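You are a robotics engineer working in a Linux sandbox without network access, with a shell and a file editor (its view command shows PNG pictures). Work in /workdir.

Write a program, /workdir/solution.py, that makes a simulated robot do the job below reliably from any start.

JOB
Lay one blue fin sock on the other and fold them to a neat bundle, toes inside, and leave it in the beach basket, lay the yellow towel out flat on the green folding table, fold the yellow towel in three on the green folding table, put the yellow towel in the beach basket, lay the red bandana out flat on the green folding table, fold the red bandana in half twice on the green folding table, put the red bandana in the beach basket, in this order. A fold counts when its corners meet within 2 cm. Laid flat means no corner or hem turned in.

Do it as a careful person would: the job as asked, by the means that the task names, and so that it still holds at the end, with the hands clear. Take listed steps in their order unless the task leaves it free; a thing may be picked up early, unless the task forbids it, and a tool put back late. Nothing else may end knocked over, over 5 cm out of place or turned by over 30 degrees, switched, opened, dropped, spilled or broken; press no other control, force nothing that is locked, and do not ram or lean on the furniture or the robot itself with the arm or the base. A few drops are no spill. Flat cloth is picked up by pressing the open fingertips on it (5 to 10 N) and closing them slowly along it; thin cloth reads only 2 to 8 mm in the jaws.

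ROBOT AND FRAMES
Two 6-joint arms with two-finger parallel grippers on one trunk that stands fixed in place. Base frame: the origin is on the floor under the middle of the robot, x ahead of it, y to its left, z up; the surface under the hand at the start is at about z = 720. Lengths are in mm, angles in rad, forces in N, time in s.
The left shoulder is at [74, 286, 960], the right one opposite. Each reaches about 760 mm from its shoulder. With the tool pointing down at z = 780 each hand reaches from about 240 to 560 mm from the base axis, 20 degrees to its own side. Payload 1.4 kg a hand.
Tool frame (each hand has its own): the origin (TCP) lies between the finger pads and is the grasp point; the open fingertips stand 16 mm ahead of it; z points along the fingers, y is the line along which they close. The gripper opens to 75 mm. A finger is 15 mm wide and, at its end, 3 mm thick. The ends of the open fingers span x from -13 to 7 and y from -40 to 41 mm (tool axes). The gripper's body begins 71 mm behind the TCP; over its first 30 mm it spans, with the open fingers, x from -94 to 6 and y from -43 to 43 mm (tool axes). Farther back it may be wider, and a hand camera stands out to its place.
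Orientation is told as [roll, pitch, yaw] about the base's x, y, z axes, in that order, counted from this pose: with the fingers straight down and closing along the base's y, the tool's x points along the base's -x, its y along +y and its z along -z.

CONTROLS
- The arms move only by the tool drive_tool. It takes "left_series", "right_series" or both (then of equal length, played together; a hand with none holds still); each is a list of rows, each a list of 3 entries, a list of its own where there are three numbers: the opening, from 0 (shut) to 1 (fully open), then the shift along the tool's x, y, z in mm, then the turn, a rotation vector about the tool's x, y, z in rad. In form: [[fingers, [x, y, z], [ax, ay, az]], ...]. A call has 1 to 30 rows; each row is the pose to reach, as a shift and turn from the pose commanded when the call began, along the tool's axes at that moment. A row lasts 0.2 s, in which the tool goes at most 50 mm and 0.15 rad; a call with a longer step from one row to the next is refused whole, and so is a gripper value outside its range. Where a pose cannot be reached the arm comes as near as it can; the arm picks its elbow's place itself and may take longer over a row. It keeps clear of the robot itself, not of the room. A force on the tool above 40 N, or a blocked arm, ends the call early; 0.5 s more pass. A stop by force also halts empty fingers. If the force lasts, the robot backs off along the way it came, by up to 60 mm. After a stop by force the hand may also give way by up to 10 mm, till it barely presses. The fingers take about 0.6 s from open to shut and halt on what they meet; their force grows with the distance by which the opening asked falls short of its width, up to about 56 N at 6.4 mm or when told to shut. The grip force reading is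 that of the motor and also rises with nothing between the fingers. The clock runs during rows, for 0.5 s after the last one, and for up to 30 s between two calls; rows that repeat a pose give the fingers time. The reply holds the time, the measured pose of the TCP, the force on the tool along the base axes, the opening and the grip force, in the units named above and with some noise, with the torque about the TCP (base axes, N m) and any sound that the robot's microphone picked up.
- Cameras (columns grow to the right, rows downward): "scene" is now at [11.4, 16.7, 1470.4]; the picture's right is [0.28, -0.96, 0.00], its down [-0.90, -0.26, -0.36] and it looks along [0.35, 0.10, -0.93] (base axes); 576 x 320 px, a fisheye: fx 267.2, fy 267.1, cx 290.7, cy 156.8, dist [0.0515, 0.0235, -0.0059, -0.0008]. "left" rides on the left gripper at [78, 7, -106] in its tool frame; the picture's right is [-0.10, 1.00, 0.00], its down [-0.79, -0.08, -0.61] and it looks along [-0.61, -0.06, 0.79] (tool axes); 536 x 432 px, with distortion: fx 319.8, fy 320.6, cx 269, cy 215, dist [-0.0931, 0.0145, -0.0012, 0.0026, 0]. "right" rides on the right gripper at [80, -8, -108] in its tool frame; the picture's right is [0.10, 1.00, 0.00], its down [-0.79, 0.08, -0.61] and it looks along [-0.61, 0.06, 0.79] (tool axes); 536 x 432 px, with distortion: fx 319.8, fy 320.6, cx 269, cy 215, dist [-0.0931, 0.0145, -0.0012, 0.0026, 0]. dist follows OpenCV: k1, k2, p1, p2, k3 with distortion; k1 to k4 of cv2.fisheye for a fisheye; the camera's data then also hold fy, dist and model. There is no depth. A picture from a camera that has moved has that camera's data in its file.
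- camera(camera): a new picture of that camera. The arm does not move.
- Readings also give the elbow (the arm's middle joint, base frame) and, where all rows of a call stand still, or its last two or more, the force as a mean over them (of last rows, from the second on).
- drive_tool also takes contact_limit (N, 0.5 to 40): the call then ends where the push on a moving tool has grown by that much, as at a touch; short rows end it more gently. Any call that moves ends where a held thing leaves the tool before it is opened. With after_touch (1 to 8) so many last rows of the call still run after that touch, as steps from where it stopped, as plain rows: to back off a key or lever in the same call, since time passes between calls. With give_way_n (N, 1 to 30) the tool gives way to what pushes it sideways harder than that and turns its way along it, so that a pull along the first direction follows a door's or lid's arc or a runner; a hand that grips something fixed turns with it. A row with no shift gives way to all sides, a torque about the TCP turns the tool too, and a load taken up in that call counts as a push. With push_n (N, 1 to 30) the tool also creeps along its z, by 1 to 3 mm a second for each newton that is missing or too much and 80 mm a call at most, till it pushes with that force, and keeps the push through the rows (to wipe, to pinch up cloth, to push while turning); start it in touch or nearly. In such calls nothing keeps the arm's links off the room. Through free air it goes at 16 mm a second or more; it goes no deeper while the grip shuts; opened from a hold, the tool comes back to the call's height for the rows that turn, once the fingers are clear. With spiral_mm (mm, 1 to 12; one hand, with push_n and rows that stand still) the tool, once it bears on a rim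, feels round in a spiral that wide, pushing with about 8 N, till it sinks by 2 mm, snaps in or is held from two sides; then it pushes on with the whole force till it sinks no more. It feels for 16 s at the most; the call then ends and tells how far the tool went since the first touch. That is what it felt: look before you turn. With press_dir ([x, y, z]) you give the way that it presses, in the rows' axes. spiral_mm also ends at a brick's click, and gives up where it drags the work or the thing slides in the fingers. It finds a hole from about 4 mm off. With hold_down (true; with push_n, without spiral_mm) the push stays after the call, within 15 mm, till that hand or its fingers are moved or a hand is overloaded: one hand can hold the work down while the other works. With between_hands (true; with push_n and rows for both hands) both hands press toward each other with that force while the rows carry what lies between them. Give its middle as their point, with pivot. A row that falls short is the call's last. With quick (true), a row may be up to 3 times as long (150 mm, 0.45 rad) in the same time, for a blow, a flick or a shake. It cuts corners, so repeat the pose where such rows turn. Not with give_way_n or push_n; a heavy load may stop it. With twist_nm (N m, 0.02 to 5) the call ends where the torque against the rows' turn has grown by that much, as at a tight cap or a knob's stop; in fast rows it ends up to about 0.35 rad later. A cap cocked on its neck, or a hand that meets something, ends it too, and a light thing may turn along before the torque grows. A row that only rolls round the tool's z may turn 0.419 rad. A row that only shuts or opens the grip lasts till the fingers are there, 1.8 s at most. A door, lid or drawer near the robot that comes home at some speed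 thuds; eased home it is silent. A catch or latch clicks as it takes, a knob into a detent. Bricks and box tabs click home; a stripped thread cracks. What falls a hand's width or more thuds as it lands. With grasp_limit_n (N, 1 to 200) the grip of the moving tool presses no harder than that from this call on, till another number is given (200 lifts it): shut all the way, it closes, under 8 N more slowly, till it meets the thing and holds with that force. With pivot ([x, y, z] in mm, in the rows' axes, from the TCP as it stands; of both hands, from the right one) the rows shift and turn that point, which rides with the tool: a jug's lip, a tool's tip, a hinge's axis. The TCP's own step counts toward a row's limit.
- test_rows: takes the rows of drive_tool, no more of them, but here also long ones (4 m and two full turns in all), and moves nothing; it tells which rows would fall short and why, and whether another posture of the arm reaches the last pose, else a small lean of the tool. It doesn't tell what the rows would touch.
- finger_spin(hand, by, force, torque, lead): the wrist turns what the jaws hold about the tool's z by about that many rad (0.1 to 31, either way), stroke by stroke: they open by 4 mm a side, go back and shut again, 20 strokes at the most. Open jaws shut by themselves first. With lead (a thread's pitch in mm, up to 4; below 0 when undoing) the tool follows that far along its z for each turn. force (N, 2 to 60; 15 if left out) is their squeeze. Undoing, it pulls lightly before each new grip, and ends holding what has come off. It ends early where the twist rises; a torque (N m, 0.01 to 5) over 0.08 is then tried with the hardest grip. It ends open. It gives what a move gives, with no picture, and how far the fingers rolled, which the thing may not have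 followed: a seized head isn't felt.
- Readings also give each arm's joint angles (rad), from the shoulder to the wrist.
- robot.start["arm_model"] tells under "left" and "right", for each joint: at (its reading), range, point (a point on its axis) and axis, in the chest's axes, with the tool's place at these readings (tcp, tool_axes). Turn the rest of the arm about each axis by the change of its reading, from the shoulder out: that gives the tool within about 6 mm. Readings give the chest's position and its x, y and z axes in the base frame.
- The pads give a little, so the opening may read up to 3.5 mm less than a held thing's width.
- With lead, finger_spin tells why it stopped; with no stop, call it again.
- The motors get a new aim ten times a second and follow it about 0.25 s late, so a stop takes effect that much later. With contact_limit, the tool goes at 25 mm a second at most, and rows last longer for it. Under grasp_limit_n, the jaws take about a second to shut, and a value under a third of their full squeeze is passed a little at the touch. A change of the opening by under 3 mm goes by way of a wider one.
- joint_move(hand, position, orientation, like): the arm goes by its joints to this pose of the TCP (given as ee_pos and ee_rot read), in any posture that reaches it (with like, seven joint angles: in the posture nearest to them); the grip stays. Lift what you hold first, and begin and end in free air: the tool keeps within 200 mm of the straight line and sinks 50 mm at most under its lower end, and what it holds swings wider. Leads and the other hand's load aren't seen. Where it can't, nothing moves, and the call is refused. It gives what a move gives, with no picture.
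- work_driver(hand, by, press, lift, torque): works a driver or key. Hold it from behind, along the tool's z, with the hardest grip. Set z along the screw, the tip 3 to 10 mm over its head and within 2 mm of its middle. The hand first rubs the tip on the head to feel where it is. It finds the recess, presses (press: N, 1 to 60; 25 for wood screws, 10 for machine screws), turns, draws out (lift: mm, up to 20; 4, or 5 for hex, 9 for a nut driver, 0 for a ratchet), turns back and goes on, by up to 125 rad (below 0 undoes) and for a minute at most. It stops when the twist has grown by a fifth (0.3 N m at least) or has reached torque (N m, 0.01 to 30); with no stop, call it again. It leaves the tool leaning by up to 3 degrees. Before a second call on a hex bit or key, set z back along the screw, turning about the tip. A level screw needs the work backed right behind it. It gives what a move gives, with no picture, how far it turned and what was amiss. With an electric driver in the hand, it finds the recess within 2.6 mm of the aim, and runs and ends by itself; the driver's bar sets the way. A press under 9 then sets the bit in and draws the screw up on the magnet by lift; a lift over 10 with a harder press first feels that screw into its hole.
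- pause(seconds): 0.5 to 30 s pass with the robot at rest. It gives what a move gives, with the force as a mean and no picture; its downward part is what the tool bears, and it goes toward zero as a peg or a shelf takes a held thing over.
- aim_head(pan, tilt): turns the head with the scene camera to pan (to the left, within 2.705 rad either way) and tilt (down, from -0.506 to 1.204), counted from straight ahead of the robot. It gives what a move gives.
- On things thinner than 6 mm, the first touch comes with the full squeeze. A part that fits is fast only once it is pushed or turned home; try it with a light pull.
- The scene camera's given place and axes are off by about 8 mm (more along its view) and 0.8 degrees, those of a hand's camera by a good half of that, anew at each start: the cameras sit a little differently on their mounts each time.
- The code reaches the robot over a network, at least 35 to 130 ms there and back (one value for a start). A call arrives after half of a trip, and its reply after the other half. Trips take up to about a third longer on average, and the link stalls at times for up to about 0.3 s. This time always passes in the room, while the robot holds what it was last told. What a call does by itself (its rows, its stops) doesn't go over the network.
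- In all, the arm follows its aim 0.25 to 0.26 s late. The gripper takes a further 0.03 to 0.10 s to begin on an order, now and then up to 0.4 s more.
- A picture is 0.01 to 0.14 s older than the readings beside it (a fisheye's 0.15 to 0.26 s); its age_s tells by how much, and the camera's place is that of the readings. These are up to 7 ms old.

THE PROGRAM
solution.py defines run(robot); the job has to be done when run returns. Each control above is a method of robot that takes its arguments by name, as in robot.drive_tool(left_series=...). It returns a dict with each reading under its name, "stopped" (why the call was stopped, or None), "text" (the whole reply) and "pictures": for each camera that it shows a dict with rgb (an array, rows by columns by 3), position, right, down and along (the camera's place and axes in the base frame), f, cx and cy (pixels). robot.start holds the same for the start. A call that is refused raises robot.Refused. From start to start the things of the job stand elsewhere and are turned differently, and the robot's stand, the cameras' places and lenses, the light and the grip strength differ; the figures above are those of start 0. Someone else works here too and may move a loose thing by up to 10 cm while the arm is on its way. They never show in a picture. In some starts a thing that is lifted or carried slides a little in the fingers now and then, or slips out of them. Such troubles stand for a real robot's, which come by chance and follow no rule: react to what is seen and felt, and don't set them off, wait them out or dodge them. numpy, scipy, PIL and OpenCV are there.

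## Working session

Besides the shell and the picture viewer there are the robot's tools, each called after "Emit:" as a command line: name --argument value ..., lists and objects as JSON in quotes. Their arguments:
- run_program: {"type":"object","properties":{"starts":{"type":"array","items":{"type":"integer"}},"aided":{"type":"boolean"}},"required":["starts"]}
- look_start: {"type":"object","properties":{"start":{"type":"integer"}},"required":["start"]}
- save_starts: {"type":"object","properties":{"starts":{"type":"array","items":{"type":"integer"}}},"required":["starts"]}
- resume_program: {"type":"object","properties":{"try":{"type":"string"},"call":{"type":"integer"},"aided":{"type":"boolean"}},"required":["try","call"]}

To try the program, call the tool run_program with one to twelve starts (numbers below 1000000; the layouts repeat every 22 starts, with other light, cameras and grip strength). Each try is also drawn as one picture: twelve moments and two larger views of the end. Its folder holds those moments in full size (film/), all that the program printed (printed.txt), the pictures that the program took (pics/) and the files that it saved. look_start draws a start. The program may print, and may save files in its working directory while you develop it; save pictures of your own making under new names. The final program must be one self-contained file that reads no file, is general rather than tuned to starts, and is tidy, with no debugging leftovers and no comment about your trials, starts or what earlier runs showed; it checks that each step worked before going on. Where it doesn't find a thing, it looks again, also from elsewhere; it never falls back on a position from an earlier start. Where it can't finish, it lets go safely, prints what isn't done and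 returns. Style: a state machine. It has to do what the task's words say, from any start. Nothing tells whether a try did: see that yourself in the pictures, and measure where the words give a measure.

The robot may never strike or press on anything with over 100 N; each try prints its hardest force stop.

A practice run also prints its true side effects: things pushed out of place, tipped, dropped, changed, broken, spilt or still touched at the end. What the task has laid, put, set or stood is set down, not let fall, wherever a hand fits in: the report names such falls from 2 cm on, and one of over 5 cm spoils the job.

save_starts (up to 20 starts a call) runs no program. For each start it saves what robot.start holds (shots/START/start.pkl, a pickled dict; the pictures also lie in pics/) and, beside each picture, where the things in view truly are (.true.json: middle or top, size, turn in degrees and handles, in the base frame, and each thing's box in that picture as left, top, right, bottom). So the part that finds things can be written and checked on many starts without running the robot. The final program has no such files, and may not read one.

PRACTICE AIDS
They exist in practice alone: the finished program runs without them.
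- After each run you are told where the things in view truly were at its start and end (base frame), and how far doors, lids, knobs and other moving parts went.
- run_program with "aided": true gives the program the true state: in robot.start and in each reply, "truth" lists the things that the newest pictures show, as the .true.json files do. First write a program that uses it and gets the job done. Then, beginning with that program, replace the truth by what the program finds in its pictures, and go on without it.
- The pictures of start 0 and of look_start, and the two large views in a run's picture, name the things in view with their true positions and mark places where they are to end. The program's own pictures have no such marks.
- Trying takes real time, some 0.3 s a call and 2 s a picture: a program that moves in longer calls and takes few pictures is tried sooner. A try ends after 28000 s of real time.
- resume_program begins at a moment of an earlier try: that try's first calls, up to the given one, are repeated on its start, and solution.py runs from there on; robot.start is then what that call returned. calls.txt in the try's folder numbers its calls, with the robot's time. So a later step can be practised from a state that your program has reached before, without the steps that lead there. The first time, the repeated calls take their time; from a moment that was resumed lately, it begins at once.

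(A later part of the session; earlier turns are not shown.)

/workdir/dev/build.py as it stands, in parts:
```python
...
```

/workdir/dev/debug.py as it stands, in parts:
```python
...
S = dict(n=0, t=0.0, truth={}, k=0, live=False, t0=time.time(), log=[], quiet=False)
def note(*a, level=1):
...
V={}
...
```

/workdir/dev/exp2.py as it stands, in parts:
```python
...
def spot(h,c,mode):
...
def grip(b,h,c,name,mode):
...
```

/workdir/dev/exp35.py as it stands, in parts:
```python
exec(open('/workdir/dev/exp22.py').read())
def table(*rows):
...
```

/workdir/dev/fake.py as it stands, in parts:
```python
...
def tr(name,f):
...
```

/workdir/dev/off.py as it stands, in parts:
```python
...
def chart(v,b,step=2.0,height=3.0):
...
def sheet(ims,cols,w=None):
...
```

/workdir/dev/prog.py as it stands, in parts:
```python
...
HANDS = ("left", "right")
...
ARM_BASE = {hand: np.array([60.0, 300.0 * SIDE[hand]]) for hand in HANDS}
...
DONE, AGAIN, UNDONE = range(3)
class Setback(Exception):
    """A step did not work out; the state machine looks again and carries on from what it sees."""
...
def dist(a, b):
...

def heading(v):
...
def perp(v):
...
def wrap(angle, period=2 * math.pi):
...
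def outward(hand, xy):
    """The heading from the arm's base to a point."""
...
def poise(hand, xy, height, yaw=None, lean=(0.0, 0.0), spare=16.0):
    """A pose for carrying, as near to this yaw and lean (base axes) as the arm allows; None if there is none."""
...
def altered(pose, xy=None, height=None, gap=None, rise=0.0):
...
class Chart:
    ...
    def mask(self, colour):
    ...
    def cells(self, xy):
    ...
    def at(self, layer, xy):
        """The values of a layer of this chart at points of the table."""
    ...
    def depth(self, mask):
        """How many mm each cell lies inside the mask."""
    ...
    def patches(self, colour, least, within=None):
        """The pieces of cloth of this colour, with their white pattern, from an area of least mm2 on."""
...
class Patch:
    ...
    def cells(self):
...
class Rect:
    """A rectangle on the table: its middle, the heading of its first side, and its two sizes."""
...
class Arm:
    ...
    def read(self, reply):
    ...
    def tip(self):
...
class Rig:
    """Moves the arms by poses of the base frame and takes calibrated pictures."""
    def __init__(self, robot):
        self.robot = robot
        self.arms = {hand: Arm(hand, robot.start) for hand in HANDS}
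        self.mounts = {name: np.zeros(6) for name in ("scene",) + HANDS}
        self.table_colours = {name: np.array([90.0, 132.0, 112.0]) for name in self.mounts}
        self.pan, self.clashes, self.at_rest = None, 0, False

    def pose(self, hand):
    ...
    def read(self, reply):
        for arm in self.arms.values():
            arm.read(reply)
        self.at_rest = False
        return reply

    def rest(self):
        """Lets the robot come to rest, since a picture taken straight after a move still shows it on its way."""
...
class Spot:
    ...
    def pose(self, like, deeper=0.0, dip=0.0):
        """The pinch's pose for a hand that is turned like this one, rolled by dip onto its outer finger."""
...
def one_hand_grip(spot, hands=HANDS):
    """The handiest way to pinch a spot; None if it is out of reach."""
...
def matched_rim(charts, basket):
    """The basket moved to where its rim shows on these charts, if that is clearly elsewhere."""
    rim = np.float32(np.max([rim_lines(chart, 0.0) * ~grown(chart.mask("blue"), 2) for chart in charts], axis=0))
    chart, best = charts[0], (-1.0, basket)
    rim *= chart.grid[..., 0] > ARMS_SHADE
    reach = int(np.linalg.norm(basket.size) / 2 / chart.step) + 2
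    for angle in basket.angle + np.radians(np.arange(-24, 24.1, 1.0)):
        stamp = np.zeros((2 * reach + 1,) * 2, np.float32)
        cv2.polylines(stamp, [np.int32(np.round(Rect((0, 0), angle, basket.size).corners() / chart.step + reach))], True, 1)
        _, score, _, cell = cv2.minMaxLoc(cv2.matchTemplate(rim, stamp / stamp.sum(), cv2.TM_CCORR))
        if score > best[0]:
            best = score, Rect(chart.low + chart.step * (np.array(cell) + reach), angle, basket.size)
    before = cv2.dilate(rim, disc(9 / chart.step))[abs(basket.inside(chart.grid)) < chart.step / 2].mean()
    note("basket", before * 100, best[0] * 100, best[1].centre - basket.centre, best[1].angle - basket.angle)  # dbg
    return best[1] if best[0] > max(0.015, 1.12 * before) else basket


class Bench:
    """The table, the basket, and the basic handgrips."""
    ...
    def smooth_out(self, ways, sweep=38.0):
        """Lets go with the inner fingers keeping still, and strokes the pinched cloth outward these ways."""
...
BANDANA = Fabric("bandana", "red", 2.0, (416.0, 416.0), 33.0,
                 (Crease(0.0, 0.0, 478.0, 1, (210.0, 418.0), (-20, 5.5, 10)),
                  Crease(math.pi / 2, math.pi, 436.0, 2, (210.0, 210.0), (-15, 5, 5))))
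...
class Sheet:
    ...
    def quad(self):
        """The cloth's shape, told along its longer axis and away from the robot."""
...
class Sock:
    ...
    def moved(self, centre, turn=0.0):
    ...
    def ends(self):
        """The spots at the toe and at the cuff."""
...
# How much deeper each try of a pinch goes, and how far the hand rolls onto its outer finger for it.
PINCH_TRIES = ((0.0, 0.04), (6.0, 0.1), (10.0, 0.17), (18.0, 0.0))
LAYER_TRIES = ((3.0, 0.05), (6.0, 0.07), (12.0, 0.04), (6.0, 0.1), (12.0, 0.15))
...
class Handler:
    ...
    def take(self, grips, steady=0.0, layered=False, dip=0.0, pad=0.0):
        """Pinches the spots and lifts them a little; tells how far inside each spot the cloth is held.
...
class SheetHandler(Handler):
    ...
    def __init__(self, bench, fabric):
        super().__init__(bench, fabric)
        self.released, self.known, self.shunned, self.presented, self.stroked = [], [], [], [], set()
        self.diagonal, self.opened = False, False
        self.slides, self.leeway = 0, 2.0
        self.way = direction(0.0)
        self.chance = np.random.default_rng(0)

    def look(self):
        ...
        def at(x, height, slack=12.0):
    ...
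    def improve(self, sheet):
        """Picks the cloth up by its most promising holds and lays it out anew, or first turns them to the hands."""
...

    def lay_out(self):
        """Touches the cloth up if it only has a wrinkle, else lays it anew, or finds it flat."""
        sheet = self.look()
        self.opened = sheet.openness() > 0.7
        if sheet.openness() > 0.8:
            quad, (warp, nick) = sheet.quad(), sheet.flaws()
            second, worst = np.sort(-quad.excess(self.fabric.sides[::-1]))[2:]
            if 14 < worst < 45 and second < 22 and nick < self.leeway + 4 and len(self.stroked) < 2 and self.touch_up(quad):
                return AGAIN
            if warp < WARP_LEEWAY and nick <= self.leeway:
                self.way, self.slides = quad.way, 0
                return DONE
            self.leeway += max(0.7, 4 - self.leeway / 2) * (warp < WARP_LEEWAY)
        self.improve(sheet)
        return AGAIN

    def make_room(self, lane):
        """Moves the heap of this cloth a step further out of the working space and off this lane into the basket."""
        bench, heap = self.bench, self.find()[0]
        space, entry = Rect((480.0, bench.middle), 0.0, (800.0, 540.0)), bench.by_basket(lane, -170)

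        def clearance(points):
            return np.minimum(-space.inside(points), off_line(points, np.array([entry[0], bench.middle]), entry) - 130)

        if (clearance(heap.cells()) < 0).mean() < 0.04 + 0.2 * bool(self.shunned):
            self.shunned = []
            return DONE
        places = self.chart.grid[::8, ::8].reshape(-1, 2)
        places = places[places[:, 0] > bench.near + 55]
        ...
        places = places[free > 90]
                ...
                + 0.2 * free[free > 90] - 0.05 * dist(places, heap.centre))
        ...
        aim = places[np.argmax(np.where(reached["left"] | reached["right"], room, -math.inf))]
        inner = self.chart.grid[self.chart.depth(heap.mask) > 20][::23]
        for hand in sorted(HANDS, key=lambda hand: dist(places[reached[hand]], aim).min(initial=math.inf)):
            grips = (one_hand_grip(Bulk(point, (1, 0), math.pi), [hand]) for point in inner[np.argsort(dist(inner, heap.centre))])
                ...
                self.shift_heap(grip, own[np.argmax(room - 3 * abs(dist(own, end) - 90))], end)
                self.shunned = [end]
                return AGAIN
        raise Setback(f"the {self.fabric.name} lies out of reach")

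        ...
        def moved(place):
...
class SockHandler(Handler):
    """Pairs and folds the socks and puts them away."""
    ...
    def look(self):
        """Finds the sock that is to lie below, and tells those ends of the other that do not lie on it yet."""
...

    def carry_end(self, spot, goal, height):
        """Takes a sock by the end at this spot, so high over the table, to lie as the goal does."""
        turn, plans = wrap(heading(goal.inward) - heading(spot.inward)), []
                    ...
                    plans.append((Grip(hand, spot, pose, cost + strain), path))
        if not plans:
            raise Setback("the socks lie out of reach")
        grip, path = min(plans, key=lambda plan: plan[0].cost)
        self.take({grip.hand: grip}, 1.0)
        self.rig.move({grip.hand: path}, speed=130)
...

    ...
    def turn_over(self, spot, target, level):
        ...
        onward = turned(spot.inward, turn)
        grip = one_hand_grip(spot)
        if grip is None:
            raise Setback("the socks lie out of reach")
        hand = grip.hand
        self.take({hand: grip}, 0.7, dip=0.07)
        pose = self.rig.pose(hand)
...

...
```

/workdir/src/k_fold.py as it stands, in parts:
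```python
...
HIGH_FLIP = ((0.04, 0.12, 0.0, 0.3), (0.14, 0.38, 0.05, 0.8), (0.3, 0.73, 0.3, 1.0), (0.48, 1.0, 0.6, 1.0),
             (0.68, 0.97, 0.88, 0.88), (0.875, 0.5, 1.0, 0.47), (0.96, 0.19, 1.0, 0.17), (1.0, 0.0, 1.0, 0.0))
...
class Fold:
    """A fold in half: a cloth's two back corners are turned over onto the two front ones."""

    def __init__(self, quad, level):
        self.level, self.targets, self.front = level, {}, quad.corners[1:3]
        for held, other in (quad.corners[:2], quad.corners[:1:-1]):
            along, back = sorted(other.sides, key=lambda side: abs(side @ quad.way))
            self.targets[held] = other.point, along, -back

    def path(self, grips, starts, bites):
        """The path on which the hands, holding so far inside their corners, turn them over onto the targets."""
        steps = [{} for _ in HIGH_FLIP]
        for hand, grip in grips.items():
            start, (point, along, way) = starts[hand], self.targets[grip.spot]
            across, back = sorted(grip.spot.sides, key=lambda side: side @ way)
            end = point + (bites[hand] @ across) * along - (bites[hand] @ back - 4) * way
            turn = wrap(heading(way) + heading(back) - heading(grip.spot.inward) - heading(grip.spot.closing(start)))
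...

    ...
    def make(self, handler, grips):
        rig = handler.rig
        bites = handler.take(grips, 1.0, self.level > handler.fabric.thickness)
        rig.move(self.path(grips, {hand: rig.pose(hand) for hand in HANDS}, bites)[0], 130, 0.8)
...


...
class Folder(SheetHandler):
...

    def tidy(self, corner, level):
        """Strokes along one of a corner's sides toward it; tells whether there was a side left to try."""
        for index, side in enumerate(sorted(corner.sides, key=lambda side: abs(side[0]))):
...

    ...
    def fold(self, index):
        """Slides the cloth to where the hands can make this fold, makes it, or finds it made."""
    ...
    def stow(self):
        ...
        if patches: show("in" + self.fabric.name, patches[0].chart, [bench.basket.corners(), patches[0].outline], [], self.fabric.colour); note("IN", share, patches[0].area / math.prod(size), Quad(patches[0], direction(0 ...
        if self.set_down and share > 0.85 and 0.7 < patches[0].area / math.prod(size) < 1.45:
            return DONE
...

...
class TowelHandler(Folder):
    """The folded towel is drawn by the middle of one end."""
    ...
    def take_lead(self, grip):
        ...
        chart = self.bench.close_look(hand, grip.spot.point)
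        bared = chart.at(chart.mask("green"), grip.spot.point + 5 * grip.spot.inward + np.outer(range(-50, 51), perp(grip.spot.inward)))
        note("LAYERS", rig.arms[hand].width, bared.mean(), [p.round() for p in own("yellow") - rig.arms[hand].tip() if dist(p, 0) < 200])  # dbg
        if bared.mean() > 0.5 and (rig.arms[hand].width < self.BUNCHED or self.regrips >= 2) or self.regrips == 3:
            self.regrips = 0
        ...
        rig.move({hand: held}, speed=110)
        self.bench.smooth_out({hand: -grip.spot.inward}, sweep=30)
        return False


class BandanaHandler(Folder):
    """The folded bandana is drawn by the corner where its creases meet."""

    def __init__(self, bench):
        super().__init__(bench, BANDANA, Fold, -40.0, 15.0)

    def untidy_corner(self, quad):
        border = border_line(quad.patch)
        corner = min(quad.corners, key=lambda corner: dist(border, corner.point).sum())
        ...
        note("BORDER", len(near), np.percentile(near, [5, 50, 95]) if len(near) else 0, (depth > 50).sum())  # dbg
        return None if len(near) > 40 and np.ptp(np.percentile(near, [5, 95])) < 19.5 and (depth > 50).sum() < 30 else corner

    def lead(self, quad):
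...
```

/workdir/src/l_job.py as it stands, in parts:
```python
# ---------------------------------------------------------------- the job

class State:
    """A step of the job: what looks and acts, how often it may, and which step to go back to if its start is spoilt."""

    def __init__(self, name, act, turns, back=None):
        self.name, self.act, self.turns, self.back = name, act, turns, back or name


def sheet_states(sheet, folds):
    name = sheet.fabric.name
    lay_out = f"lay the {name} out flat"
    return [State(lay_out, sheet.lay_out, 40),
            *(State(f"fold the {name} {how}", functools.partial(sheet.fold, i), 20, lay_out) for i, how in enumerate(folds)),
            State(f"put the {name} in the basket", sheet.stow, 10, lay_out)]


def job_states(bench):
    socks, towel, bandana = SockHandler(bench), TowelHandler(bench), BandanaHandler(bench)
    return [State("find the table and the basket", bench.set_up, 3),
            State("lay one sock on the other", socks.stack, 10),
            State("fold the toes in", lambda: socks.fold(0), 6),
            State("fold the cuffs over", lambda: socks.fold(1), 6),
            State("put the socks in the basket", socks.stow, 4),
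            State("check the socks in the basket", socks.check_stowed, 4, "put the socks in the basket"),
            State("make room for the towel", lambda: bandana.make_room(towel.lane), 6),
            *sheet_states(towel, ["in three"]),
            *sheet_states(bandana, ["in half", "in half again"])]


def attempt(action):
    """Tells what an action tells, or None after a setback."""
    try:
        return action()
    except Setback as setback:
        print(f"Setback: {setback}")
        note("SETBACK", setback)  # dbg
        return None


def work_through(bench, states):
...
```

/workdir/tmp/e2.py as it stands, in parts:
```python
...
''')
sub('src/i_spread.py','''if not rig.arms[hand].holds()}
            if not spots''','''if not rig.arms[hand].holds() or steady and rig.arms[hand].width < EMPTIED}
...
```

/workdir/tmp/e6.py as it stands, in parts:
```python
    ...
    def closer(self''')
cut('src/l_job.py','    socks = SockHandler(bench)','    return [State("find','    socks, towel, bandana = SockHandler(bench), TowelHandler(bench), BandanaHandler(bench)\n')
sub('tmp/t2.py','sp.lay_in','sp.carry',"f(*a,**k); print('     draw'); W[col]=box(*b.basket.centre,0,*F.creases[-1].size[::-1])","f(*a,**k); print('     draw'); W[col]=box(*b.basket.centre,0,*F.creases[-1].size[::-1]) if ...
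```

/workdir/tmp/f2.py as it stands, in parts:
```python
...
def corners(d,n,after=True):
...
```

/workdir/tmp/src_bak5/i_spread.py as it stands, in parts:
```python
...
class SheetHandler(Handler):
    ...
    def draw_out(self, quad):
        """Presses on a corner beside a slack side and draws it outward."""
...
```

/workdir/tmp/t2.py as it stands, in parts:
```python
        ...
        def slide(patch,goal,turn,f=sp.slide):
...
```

```bash
cd /workdir && cp -r src tmp/src_bak10 && cat dev/ed.py && python3 - <<'E'
import sys; sys.path.insert(0,'dev')
def sub(f,a,b):
    p='src/'+f+'.py'; s=open(p).read(); assert s.count(a)==1,(f,a,s.count(a)); open(p,'w').write(s.replace(a,b))
# pinch order
sub('i_spread','PINCH_TRIES = ((0.0, 0.04), (6.0, 0.1), (10.0, 0.17), (18.0, 0.0))','PINCH_TRIES = ((0.0, 0.04), (12.0, 0.0), (6.0, 0.1), (18.0, -0.03), (14.0, 0.15))')
# fold bias
sub('k_fold','''        self.level, self.targets, self.front = level, {}, quad.corners[1:3]
''','''        self.level, self.targets, self.front = level, {}, quad.corners[1:3]
        self.layered = level > BANDANA.thickness
''')
sub('k_fold','''    """A fold in half: a cloth's two back corners are turned over onto the two front ones."""
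''','''    """A fold in half: a cloth's two back corners are turned over onto the two front ones."""

    # How far the hands aim beyond and outside the front corners, with one layer and with two, which unfurl further.
    OVERRUNS = (4.0, 3.5), (-7.0, 4.0)
''')
sub('k_fold','''        steps = [{} for _ in HIGH_FLIP]
''','''        steps, (beyond, outside) = [{} for _ in HIGH_FLIP], self.OVERRUNS[self.layered]
''')
sub('k_fold','(bites[hand] @ across) * along - (bites[hand] @ back - 4) * way','(bites[hand] @ across - outside) * along - (bites[hand] @ back - beyond) * way')
sub('k_fold','handler.take(grips, 1.0, self.level > handler.fabric.thickness)','handler.take(grips, 1.0, self.layered, dip=0.0 if self.layered else V.get("dip", -0.02))')
# towel lead
sub('k_fold','''        bared = chart.at(chart.mask("green"), grip.spot.point + 5 * grip.spot.inward + np.outer(range(-50, 51), perp(grip.spot.inward)))
''','''        line = rig.arms[hand].tip()[:2] - 44 * grip.spot.inward + np.outer(range(-50, 51), perp(grip.spot.inward))
        bared = chart.at(chart.mask("green"), line)
''')
sub('k_fold','if bared.mean() > 0.5 and','if bared.mean() > 0.15 and')
sub('k_fold','''    def tidy(self, corner, level):
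''','''    def came_undone(self, patch):
        """Whether the cloth in the basket has lost its folded shape."""
        return not 0.7 < patch.area / math.prod(self.fabric.creases[-1].size) < 1.45

    def tidy(self, corner, level):
''')
sub('k_fold','if self.set_down and share > 0.85 and 0.7 < patches[0].area / math.prod(size) < 1.45:','if self.set_down and share > 0.85 and not self.came_undone(patches[0]):')
sub('k_fold','''        self.bench.smooth_out({hand: -grip.spot.inward}, sweep=30)
        return False
''','''        self.bench.smooth_out({hand: -grip.spot.inward}, sweep=30)
        return False

    def came_undone(self, patch):
        """A lowest layer that the rim has turned back sticks out at the near side."""
        basket = self.bench.basket
        ahead, aside = ((patch.outline - basket.centre) @ basket.axes.T).T
        side = patch.real & (ahead < self.lane) & (abs(aside) < 90) & (patch.normals @ basket.axes[0] < -0.3)
        bulge = np.ptp(ahead[side] - np.polyfit(aside[side], ahead[side], 1)[0] * aside[side]) if side.sum() > 20 else 0.0
        note("BULGE", bulge, side.sum())  # dbg
        return bulge > 18 or super().came_undone(patch)
''')
sub('k_fold','''        super().__init__(bench, BANDANA, Fold, -40.0, 15.0)
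''','''        super().__init__(bench, BANDANA, Fold, -40.0, 15.0)
        self.border_play = 17.5
''')
sub('k_fold','''        return None if len(near) > 40 and np.ptp(np.percentile(near, [5, 95])) < 19.5 and (depth > 50).sum() < 30 else corner
''','''        if len(near) > 40 and np.ptp(np.percentile(near, [5, 95])) < self.border_play and (depth > 50).sum() < 30:
            return None
        self.border_play += 0.5
        return corner
''')
# basket
sub('f_bench','''        if score > best[0]:
            best = score, Rect(chart.low + chart.step * (np.array(cell) + reach), angle, basket.size)''','''        score *= 1 - 0.6 * abs(angle - basket.angle)
        if score > best[0]:
            best = score, Rect(chart.low + chart.step * (np.array(cell) + reach), angle, basket.size)''')
# make room
sub('i_spread','''        if (clearance(heap.cells()) < 0).mean() < 0.04 + 0.2 * bool(self.shunned):
            self.shunned = []
            return DONE''','''        if (clearance(heap.cells()) < 0).mean() < 0.04 + 0.2 * self.shifted:
            return DONE''')
sub('i_spread','''        inner = self.chart.grid[self.chart.depth(heap.mask) > 20][::23]
''','''        if dist(aim, heap.centre) < 80:
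            return DONE
        inner = self.chart.grid[self.chart.depth(heap.mask) > 20][::23]
''')
sub('i_spread','''                self.shunned = [end]
''','''                self.shifted = True
''')
sub('i_spread','self.diagonal, self.opened = False, False','self.diagonal, self.opened, self.shifted = False, False, False')
sub('i_spread','''    def lay_out(self):
''','''    def draw_out(self):
        """Brings the cloth into the working space."""
        self.improve(self.look())
        return DONE

    def lay_out(self):
''')
# socks
sub('j_socks','''    def carry_end(self, spot, goal, height):
''','''    def draw_back(self, end, run=55.0):
        """Slides the sock lengthwise under one hand's fingertips, so that this end of it comes into reach."""
        inner = self.chart.grid[self.chart.depth(self.chart.mask(self.fabric.colour)) > 25]
        start = inner[dist(inner, end.point + 170 * end.inward).argmin()]
        for hand in sorted(HANDS, key=lambda hand: dist(start, ARM_BASE[hand])):
            yaw = outward(hand, start) + wrap(heading(perp(end.inward)) - outward(hand, start), math.pi)
            path = [poise(hand, start + gone * end.inward, self.fabric.thickness, yaw) for gone in np.linspace(0, run, 4)]
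            if all(map(upright, path)):
                note("drawback", hand, start, end.inward)  # dbg
                self.bench.slide({hand: [altered(pose, gap=30) for pose in path]}, 2 * self.fabric.thickness)
                self.lower = self.lower.moved(self.lower.centre + 0.8 * run * end.inward)
                return
        raise Setback("the socks lie out of reach")

    def carry_end(self, spot, goal, height):
''')
sub('j_socks','''        if not plans:
            raise Setback("the socks lie out of reach")
''','''        if not plans:
            self.draw_back(goal if one_hand_grip(spot) else spot)
            return
''')
sub('j_socks','''        grip = one_hand_grip(spot)
        if grip is None:
            raise Setback("the socks lie out of reach")
''','''        grip = one_hand_grip(spot)
        if grip is None:
            self.draw_back(spot)
            return
''')
# job
sub('c_rig','''        self.pan, self.clashes, self.at_rest = None, 0, False
''','''        self.pan, self.clashes, self.at_rest, self.time = None, 0, False, 0.0
''')
sub('c_rig','''        self.at_rest = False
        return reply''','''        self.at_rest, self.time = False, reply["time"]
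        return reply''')
open('src/l_job.py','w').write('''# ---------------------------------------------------------------- the job

# After so many seconds the robot gives up.
PATIENCE = 2000.0


class State:
    """A step of the job: what looks and acts, how often it may, and which step to go back to if its start is spoilt.

    A step that only eases the later ones is optional, and is passed over once its turns are used up.
    """

    def __init__(self, name, act, turns, back=None, optional=False):
        self.name, self.act, self.turns, self.back, self.optional = name, act, turns, back or name, optional


def sheet_states(sheet, folds):
    name = sheet.fabric.name
    lay_out = f"lay the {name} out flat"
    return [State(lay_out, sheet.lay_out, 80),
            *(State(f"fold the {name} {how}", functools.partial(sheet.fold, i), 50, lay_out) for i, how in enumerate(folds)),
            State(f"put the {name} in the basket", sheet.stow, 20, lay_out)]


def job_states(bench):
    socks, towel, bandana = SockHandler(bench), TowelHandler(bench), BandanaHandler(bench)
    return [State("find the table and the basket", bench.set_up, 3),
            State("lay one sock on the other", socks.stack, 12),
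            State("fold the toes in", lambda: socks.fold(0), 8),
            State("fold the cuffs over", lambda: socks.fold(1), 8),
            State("put the socks in the basket", socks.stow, 5),
            State("check the socks in the basket", socks.check_stowed, 5, "put the socks in the basket"),
            State("move the bandana aside", lambda: bandana.make_room(towel.lane), 3, optional=True),
            State("draw the towel out", towel.draw_out, 2, optional=True),
            State("make room for the towel", lambda: bandana.make_room(towel.lane), 3, optional=True),
            *sheet_states(towel, ["in three"]),
            *sheet_states(bandana, ["in half", "in half again"])]


def attempt(action):
    """Tells what an action tells, or None after a setback or a picture that makes no sense."""
    try:
        return action()
    except (Setback, ValueError, IndexError, cv2.error) as setback:
        print(f"Setback: {setback}")
        note("SETBACK", setback if isinstance(setback, Setback) else __import__("traceback").format_exc()[-700:])  # dbg
        return None


def work_through(bench, states):
    """Runs the state machine, and returns the steps that it did not get through."""
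    names, index = [state.name for state in states], 0
    while index < len(states) and states[index].turns and bench.rig.time < PATIENCE:
        state = states[index]
        state.turns -= 1
        outcome = attempt(state.act)
        if outcome != AGAIN: note("STATE", state.name, {0: "DONE", 2: "UNDONE", None: "setback"}[outcome])  # dbg
        if outcome is None:
            attempt(bench.let_go)
        elif outcome != AGAIN:
            print(f"{bench.rig.time:.0f} s, {state.name}: {'done' if outcome == DONE else 'to be done over'}")
        if outcome == DONE or state.optional and not state.turns:
            index += 1
        elif outcome == UNDONE:
            index = names.index(state.back)
    return [state.name for state in states[index:] if not state.optional]


def run(robot):
    bench = Bench(Rig(robot))
    left = work_through(bench, job_states(bench))
    attempt(bench.park)
    print("Not done: " + "; ".join(left) if left else "The job is done.")
''')
s=open('dev/exp22.py').read().replace('S[6:10]','S[6:12]').replace('S[10:]','S[12:]'); open('dev/exp22.py','w').write(s)
E
python3 dev/build.py && cat tmp/t2.py | head -70; grep -n "bite\|Quad(" src/k_fold.py | head -20; ls dev/cache
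```

```text
def sub(f,*pairs):
    s=open(f).read()
    for a,b in zip(pairs[::2],pairs[1::2]):
        assert s.count(a)>=1,(f,a); s=s.replace(a,b)
    open(f,'w').write(s)

def cut(f,a,b,new):
    s=open(f).read(); i=s.index(a); j=s.index(b,i) if b else len(s); open(f,'w').write(s[:i]+new+s[j:])
import sys; sys.path.insert(0,'/workdir/dev')
from fake import *
import off
n,v,b0,T=next(off.load('/workdir/runs/056_start4')); c=off.chart(v,b0); SO=[p.outline-[500,-40] for p in c.patches('blue',8000,b0.on_table(c))]
debug.S["quiet"]=True; Sheet.beside_border=lambda s:np.ones(len(s.patch.outline)); Handler.left_behind=lambda *a:False; SO=[o-2*-perp(unit(np.roll(o,-2,0)-np.roll(o,2,0))) for o in SO]
MK={Fold:Fold.make,Pleat:Pleat.make}
LUMP={0:((309,-422),(609,-442)),1:((640,426),(301,445)),3:((653,96),(385,47)),4:((604,299),(327,296)),5:((561,94),(269,125)),13:((639,35),(341,63)),9:((656,1),(313,-8)),20:((570,242),(291,246)),7:((726,331),(428,295)),16:((321,-359),(624,-412))}
for lay in map(int,sys.argv[1:]):
    b=bench(lay); W=b.rig.things; S=job_states(b); print('layout',lay,b.middle); k=-1 if lay in(0,16) else 1
    W['blue']=[b.table.centre+k*o for o in SO]; so=S[1].act.__self__
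    tr('stack',S[1].act)
    l=so.lower; cuff=l.ends()[1]; sh=min((r*unit(cuff.point-l.centre) for r in range(0,240,30)),key=so.awkwardness); print('   shift',sh); so.lower=l=l.moved(l.centre+sh); W['blue']=[l.outline]
    tr('stack',S[1].act); tr('toes',S[2].act); tr('cuffs',S[3].act); W['blue']=box(*l.point(.5),0,130,90); tr('toes',S[2].act); tr('cuffs',S[3].act)
    tr('stow',S[4].act)
    W['blue']=box(*b.by_basket(*NOOK),0,130,90); tr('check',S[5].act)
    W['red']=box(*LUMP[lay][0],0,140,250); W['yellow']=box(*LUMP[lay][1],0,200,230)
    for i in range(4):
        if tr('room',S[6].act)!=AGAIN: break
        e=S[10].act.__self__.shunned[0]; print('   ->',e); W['red']=box(*e,0,160,160)
    del W['red']
    for o,col in((7,'yellow'),(10,'red')):
        sp=S[o].act.__self__; F=sp.fabric; W.pop('yellow',0); W[col]=box(390 if o==7 else 450,b.middle,0,*F.sides)
        def slide(patch,goal,turn,f=sp.slide):
            sp.known=[(patch.centre,1)]; w=sp.way; f(patch,goal,turn); t=wrap(heading(sp.way)-heading(w)); e=sp.known[0][0]; e=e-10*unit(e-patch.centre); W[col]=[e+turned(W[col][0]-patch.centre,t)]; print('     slide',goal.round(),round(turn,2),e.round(),round(t,2))
        def flip(fold,h,grips,f=MK[sp.manner]):
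            f(fold,h,grips); way=fold.way if o==7 else list(fold.targets.values())[0][2]; P=W[col][0]; size=np.subtract(F.creases[i].size,5); c=P.mean(0); c=c+way*(((P-c)@way).max()-4-size[0]/2); W[col]=box(*c,heading(way),*size); print('     flip')
        def draw(*a,f=sp.draw_in,**k):
            f(*a,**k); print('     draw'); W[col]=box(*b.basket.centre,0,*F.creases[-1].size[::-1]) if sp.set_down else W[col]
        sp.slide,sp.manner.make,sp.draw_in=slide,flip,draw
        tr('lay',S[o].act); q=sp.look().quad()
        q.sides[0]-=25; tr('draw',lambda:sp.touch_up(q))
        for i in range(len(F.creases)+1):
            for j in range(5):
                if tr(S[o+1+i].name,S[o+1+i].act)!=AGAIN: break
        W[col]=box(*b.by_basket(70,-150),0.7*SIDE[b.basket_hand],*F.creases[-1].size); sp.set_down=False; W[col]=box(*b.basket.centre,0,150,150); tr('again',S[o+1+len(F.creases)].act)
28:    def path(self, grips, starts, bites):
34:            end = point + (bites[hand] @ across - outside) * along - (bites[hand] @ back - beyond) * way
66:        bites = handler.take(grips, 1.0, self.layered, dip=0.0 if self.layered else V.get("dip", -0.02))
67:        rig.move(self.path(grips, {hand: rig.pose(hand) for hand in HANDS}, bites)[0], 130, 0.8)
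175:        quads = [Quad(patch, hint, self.fabric.bite + 10 * (crease.layers - 1)) for hint in (way, perp(way))]
216:        if patches: show("in" + self.fabric.name, patches[0].chart, [bench.basket.corners(), patches[0].outline], [], self.fabric.colour); note("IN", share, patches[0].area / math.prod(size), Quad(patches[0], direction(0)).sides.round(), true_local(self.fabric.colour, bench.basket.centre, bench.basket.axes[0]))  # dbg
222:        quad = Quad(self.look().patch, self.way, 45.0)
0.pkl
1.pkl
10.pkl
11.pkl
12.pkl
14.pkl
16.pkl
18.pkl
2.pkl
20.pkl
23.pkl
3.pkl
35.pkl
39.pkl
4.pkl
45.pkl
5.pkl
50.pkl
53.pkl
54.pkl
55.pkl
57.pkl
59.pkl
6.pkl
60.pkl
61.pkl
62.pkl
63.pkl
65.pkl
7.pkl
8.pkl
```

```bash
cd /workdir && python3 - <<'E'
import sys; sys.path.insert(0,'dev')
from ed import sub
sub('src/k_fold.py','V.get("dip", -0.02)','-0.025','self.fabric.bite + 10 * (crease.layers - 1)','self.fabric.bite + 5 * crease.layers')
sub('tmp/t2.py',"        e=S[10].act.__self__.shunned[0];","        e=min((b.rig.pose(h) for h in HANDS),key=lambda p:p[2])[:2];","((7,'yellow'),(10,'red'))","((9,'yellow'),(12,'red'))","o==7","o==9","    del W['red']","    tr('out',S[7].act); tr('room',S[8].act); del W['red']","tr('stack',S[1].act); tr('toes'","tr('stack',S[1].act); l0=so.lower; tr('back',lambda:so.draw_back(l.ends()[1])); tr('back',lambda:so.draw_back(l.ends()[0])); so.lower=l0; tr('toes'")
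sub('dev/exp22.py',"        st+=S[12:]\n","        st+=S[12:15] if V['do']=='B' else S[12:]\n","        sp=st[-1].act.__self__; sp.set_down=False; attempt(sp.stow); S=job_states(b); st=S[6:12] if V['do']=='T' else S[12:]","        if V['do']=='T': sp=st[-1].act.__self__; sp.set_down=False; attempt(sp.stow)\n        S=job_states(b); st=S[6:12] if V['do']=='T' else S[12:15]; b.rig.at_rest=False; b.rig.rest()")
E
echo "{'all':dict(real=1800,do='B',shots=0),53:dict(do='STB'),59:dict(do='STB')}" > dev/plan.txt; python3 dev/build.py dev/exp22.py; grep -n "time" dev/fake.py; timeout 250 python3 tmp/t2.py 7 2>&1 | cut -c1-150 | tail -50
```

```text
2:import sys,pickle,time,traceback; sys.path.insert(0,'/workdir/dev')
39:    t=time.time()
43:    print('  ',name,r,'%.0fs'%(time.time()-t),flush=True); return r
   cuffs 1 0s
   toes 0 0s
   cuffs 0 0s
   stow 0 0s
   check 0 0s
   room 1 0s
   -> [628. 394.]
   room 0 0s
   out 0 0s
   room 0 0s
   lay 0 0s
   draw True 0s
     slide [475.   0.] 1.57 [465.  -0.] 0.86
   fold the towel in three 1 4s
     slide [457.   5.] 0.71 [465.   0.] 0.71
   fold the towel in three 1 2s
     slide [500.   0.] 0.0 [490.  -0.] 0.0
   fold the towel in three 1 1s
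     flip
   fold the towel in three 1 1s
   fold the towel in three 0 0s
     slide [413.   0.] -0.0 [403.   0.] -0.0
   put the towel in the basket 1 1s
     draw
   put the towel in the basket 1 0s
     draw
   put the towel in the basket 1 0s
     draw
   put the towel in the basket 1 0s
     draw
   put the towel in the basket 1 1s
   again SETBACK the towel is not in view @['stow', 'look', 'find'] 1s
   lay 0 0s
   draw True 0s
     flip
   fold the bandana in half 1 1s
   fold the bandana in half 0 0s
     slide [426.  -0.] 1.57 [436.  -0.] 1.57
   fold the bandana in half again 1 1s
     flip
   fold the bandana in half again 1 2s
   fold the bandana in half again 1 0s
   fold the bandana in half again 1 1s
   fold the bandana in half again 2 0s
     slide [448.   0.] 0.79 [438.   0.] 0.79
   put the bandana in the basket 1 1s
     draw
   put the bandana in the basket 1 1s
   put the bandana in the basket 0 0s
   again SETBACK the bandana is not in view @['stow', 'look', 'find'] 1s
```

```bash
cd /workdir && timeout 250 python3 tmp/t2.py 7 2>&1 | cut -c1-150 | head -9; grep -n "'time'\|\"time\"\|time=" dev/fake.py | head -3
```

```text
layout 7 0.0
   stack 1 1s
   shift [ 0. -0.]
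   stack 0 0s
   back None 0s
   back None 0s
   toes 1 0s
   cuffs 1 0s
   toes 0 0s
```

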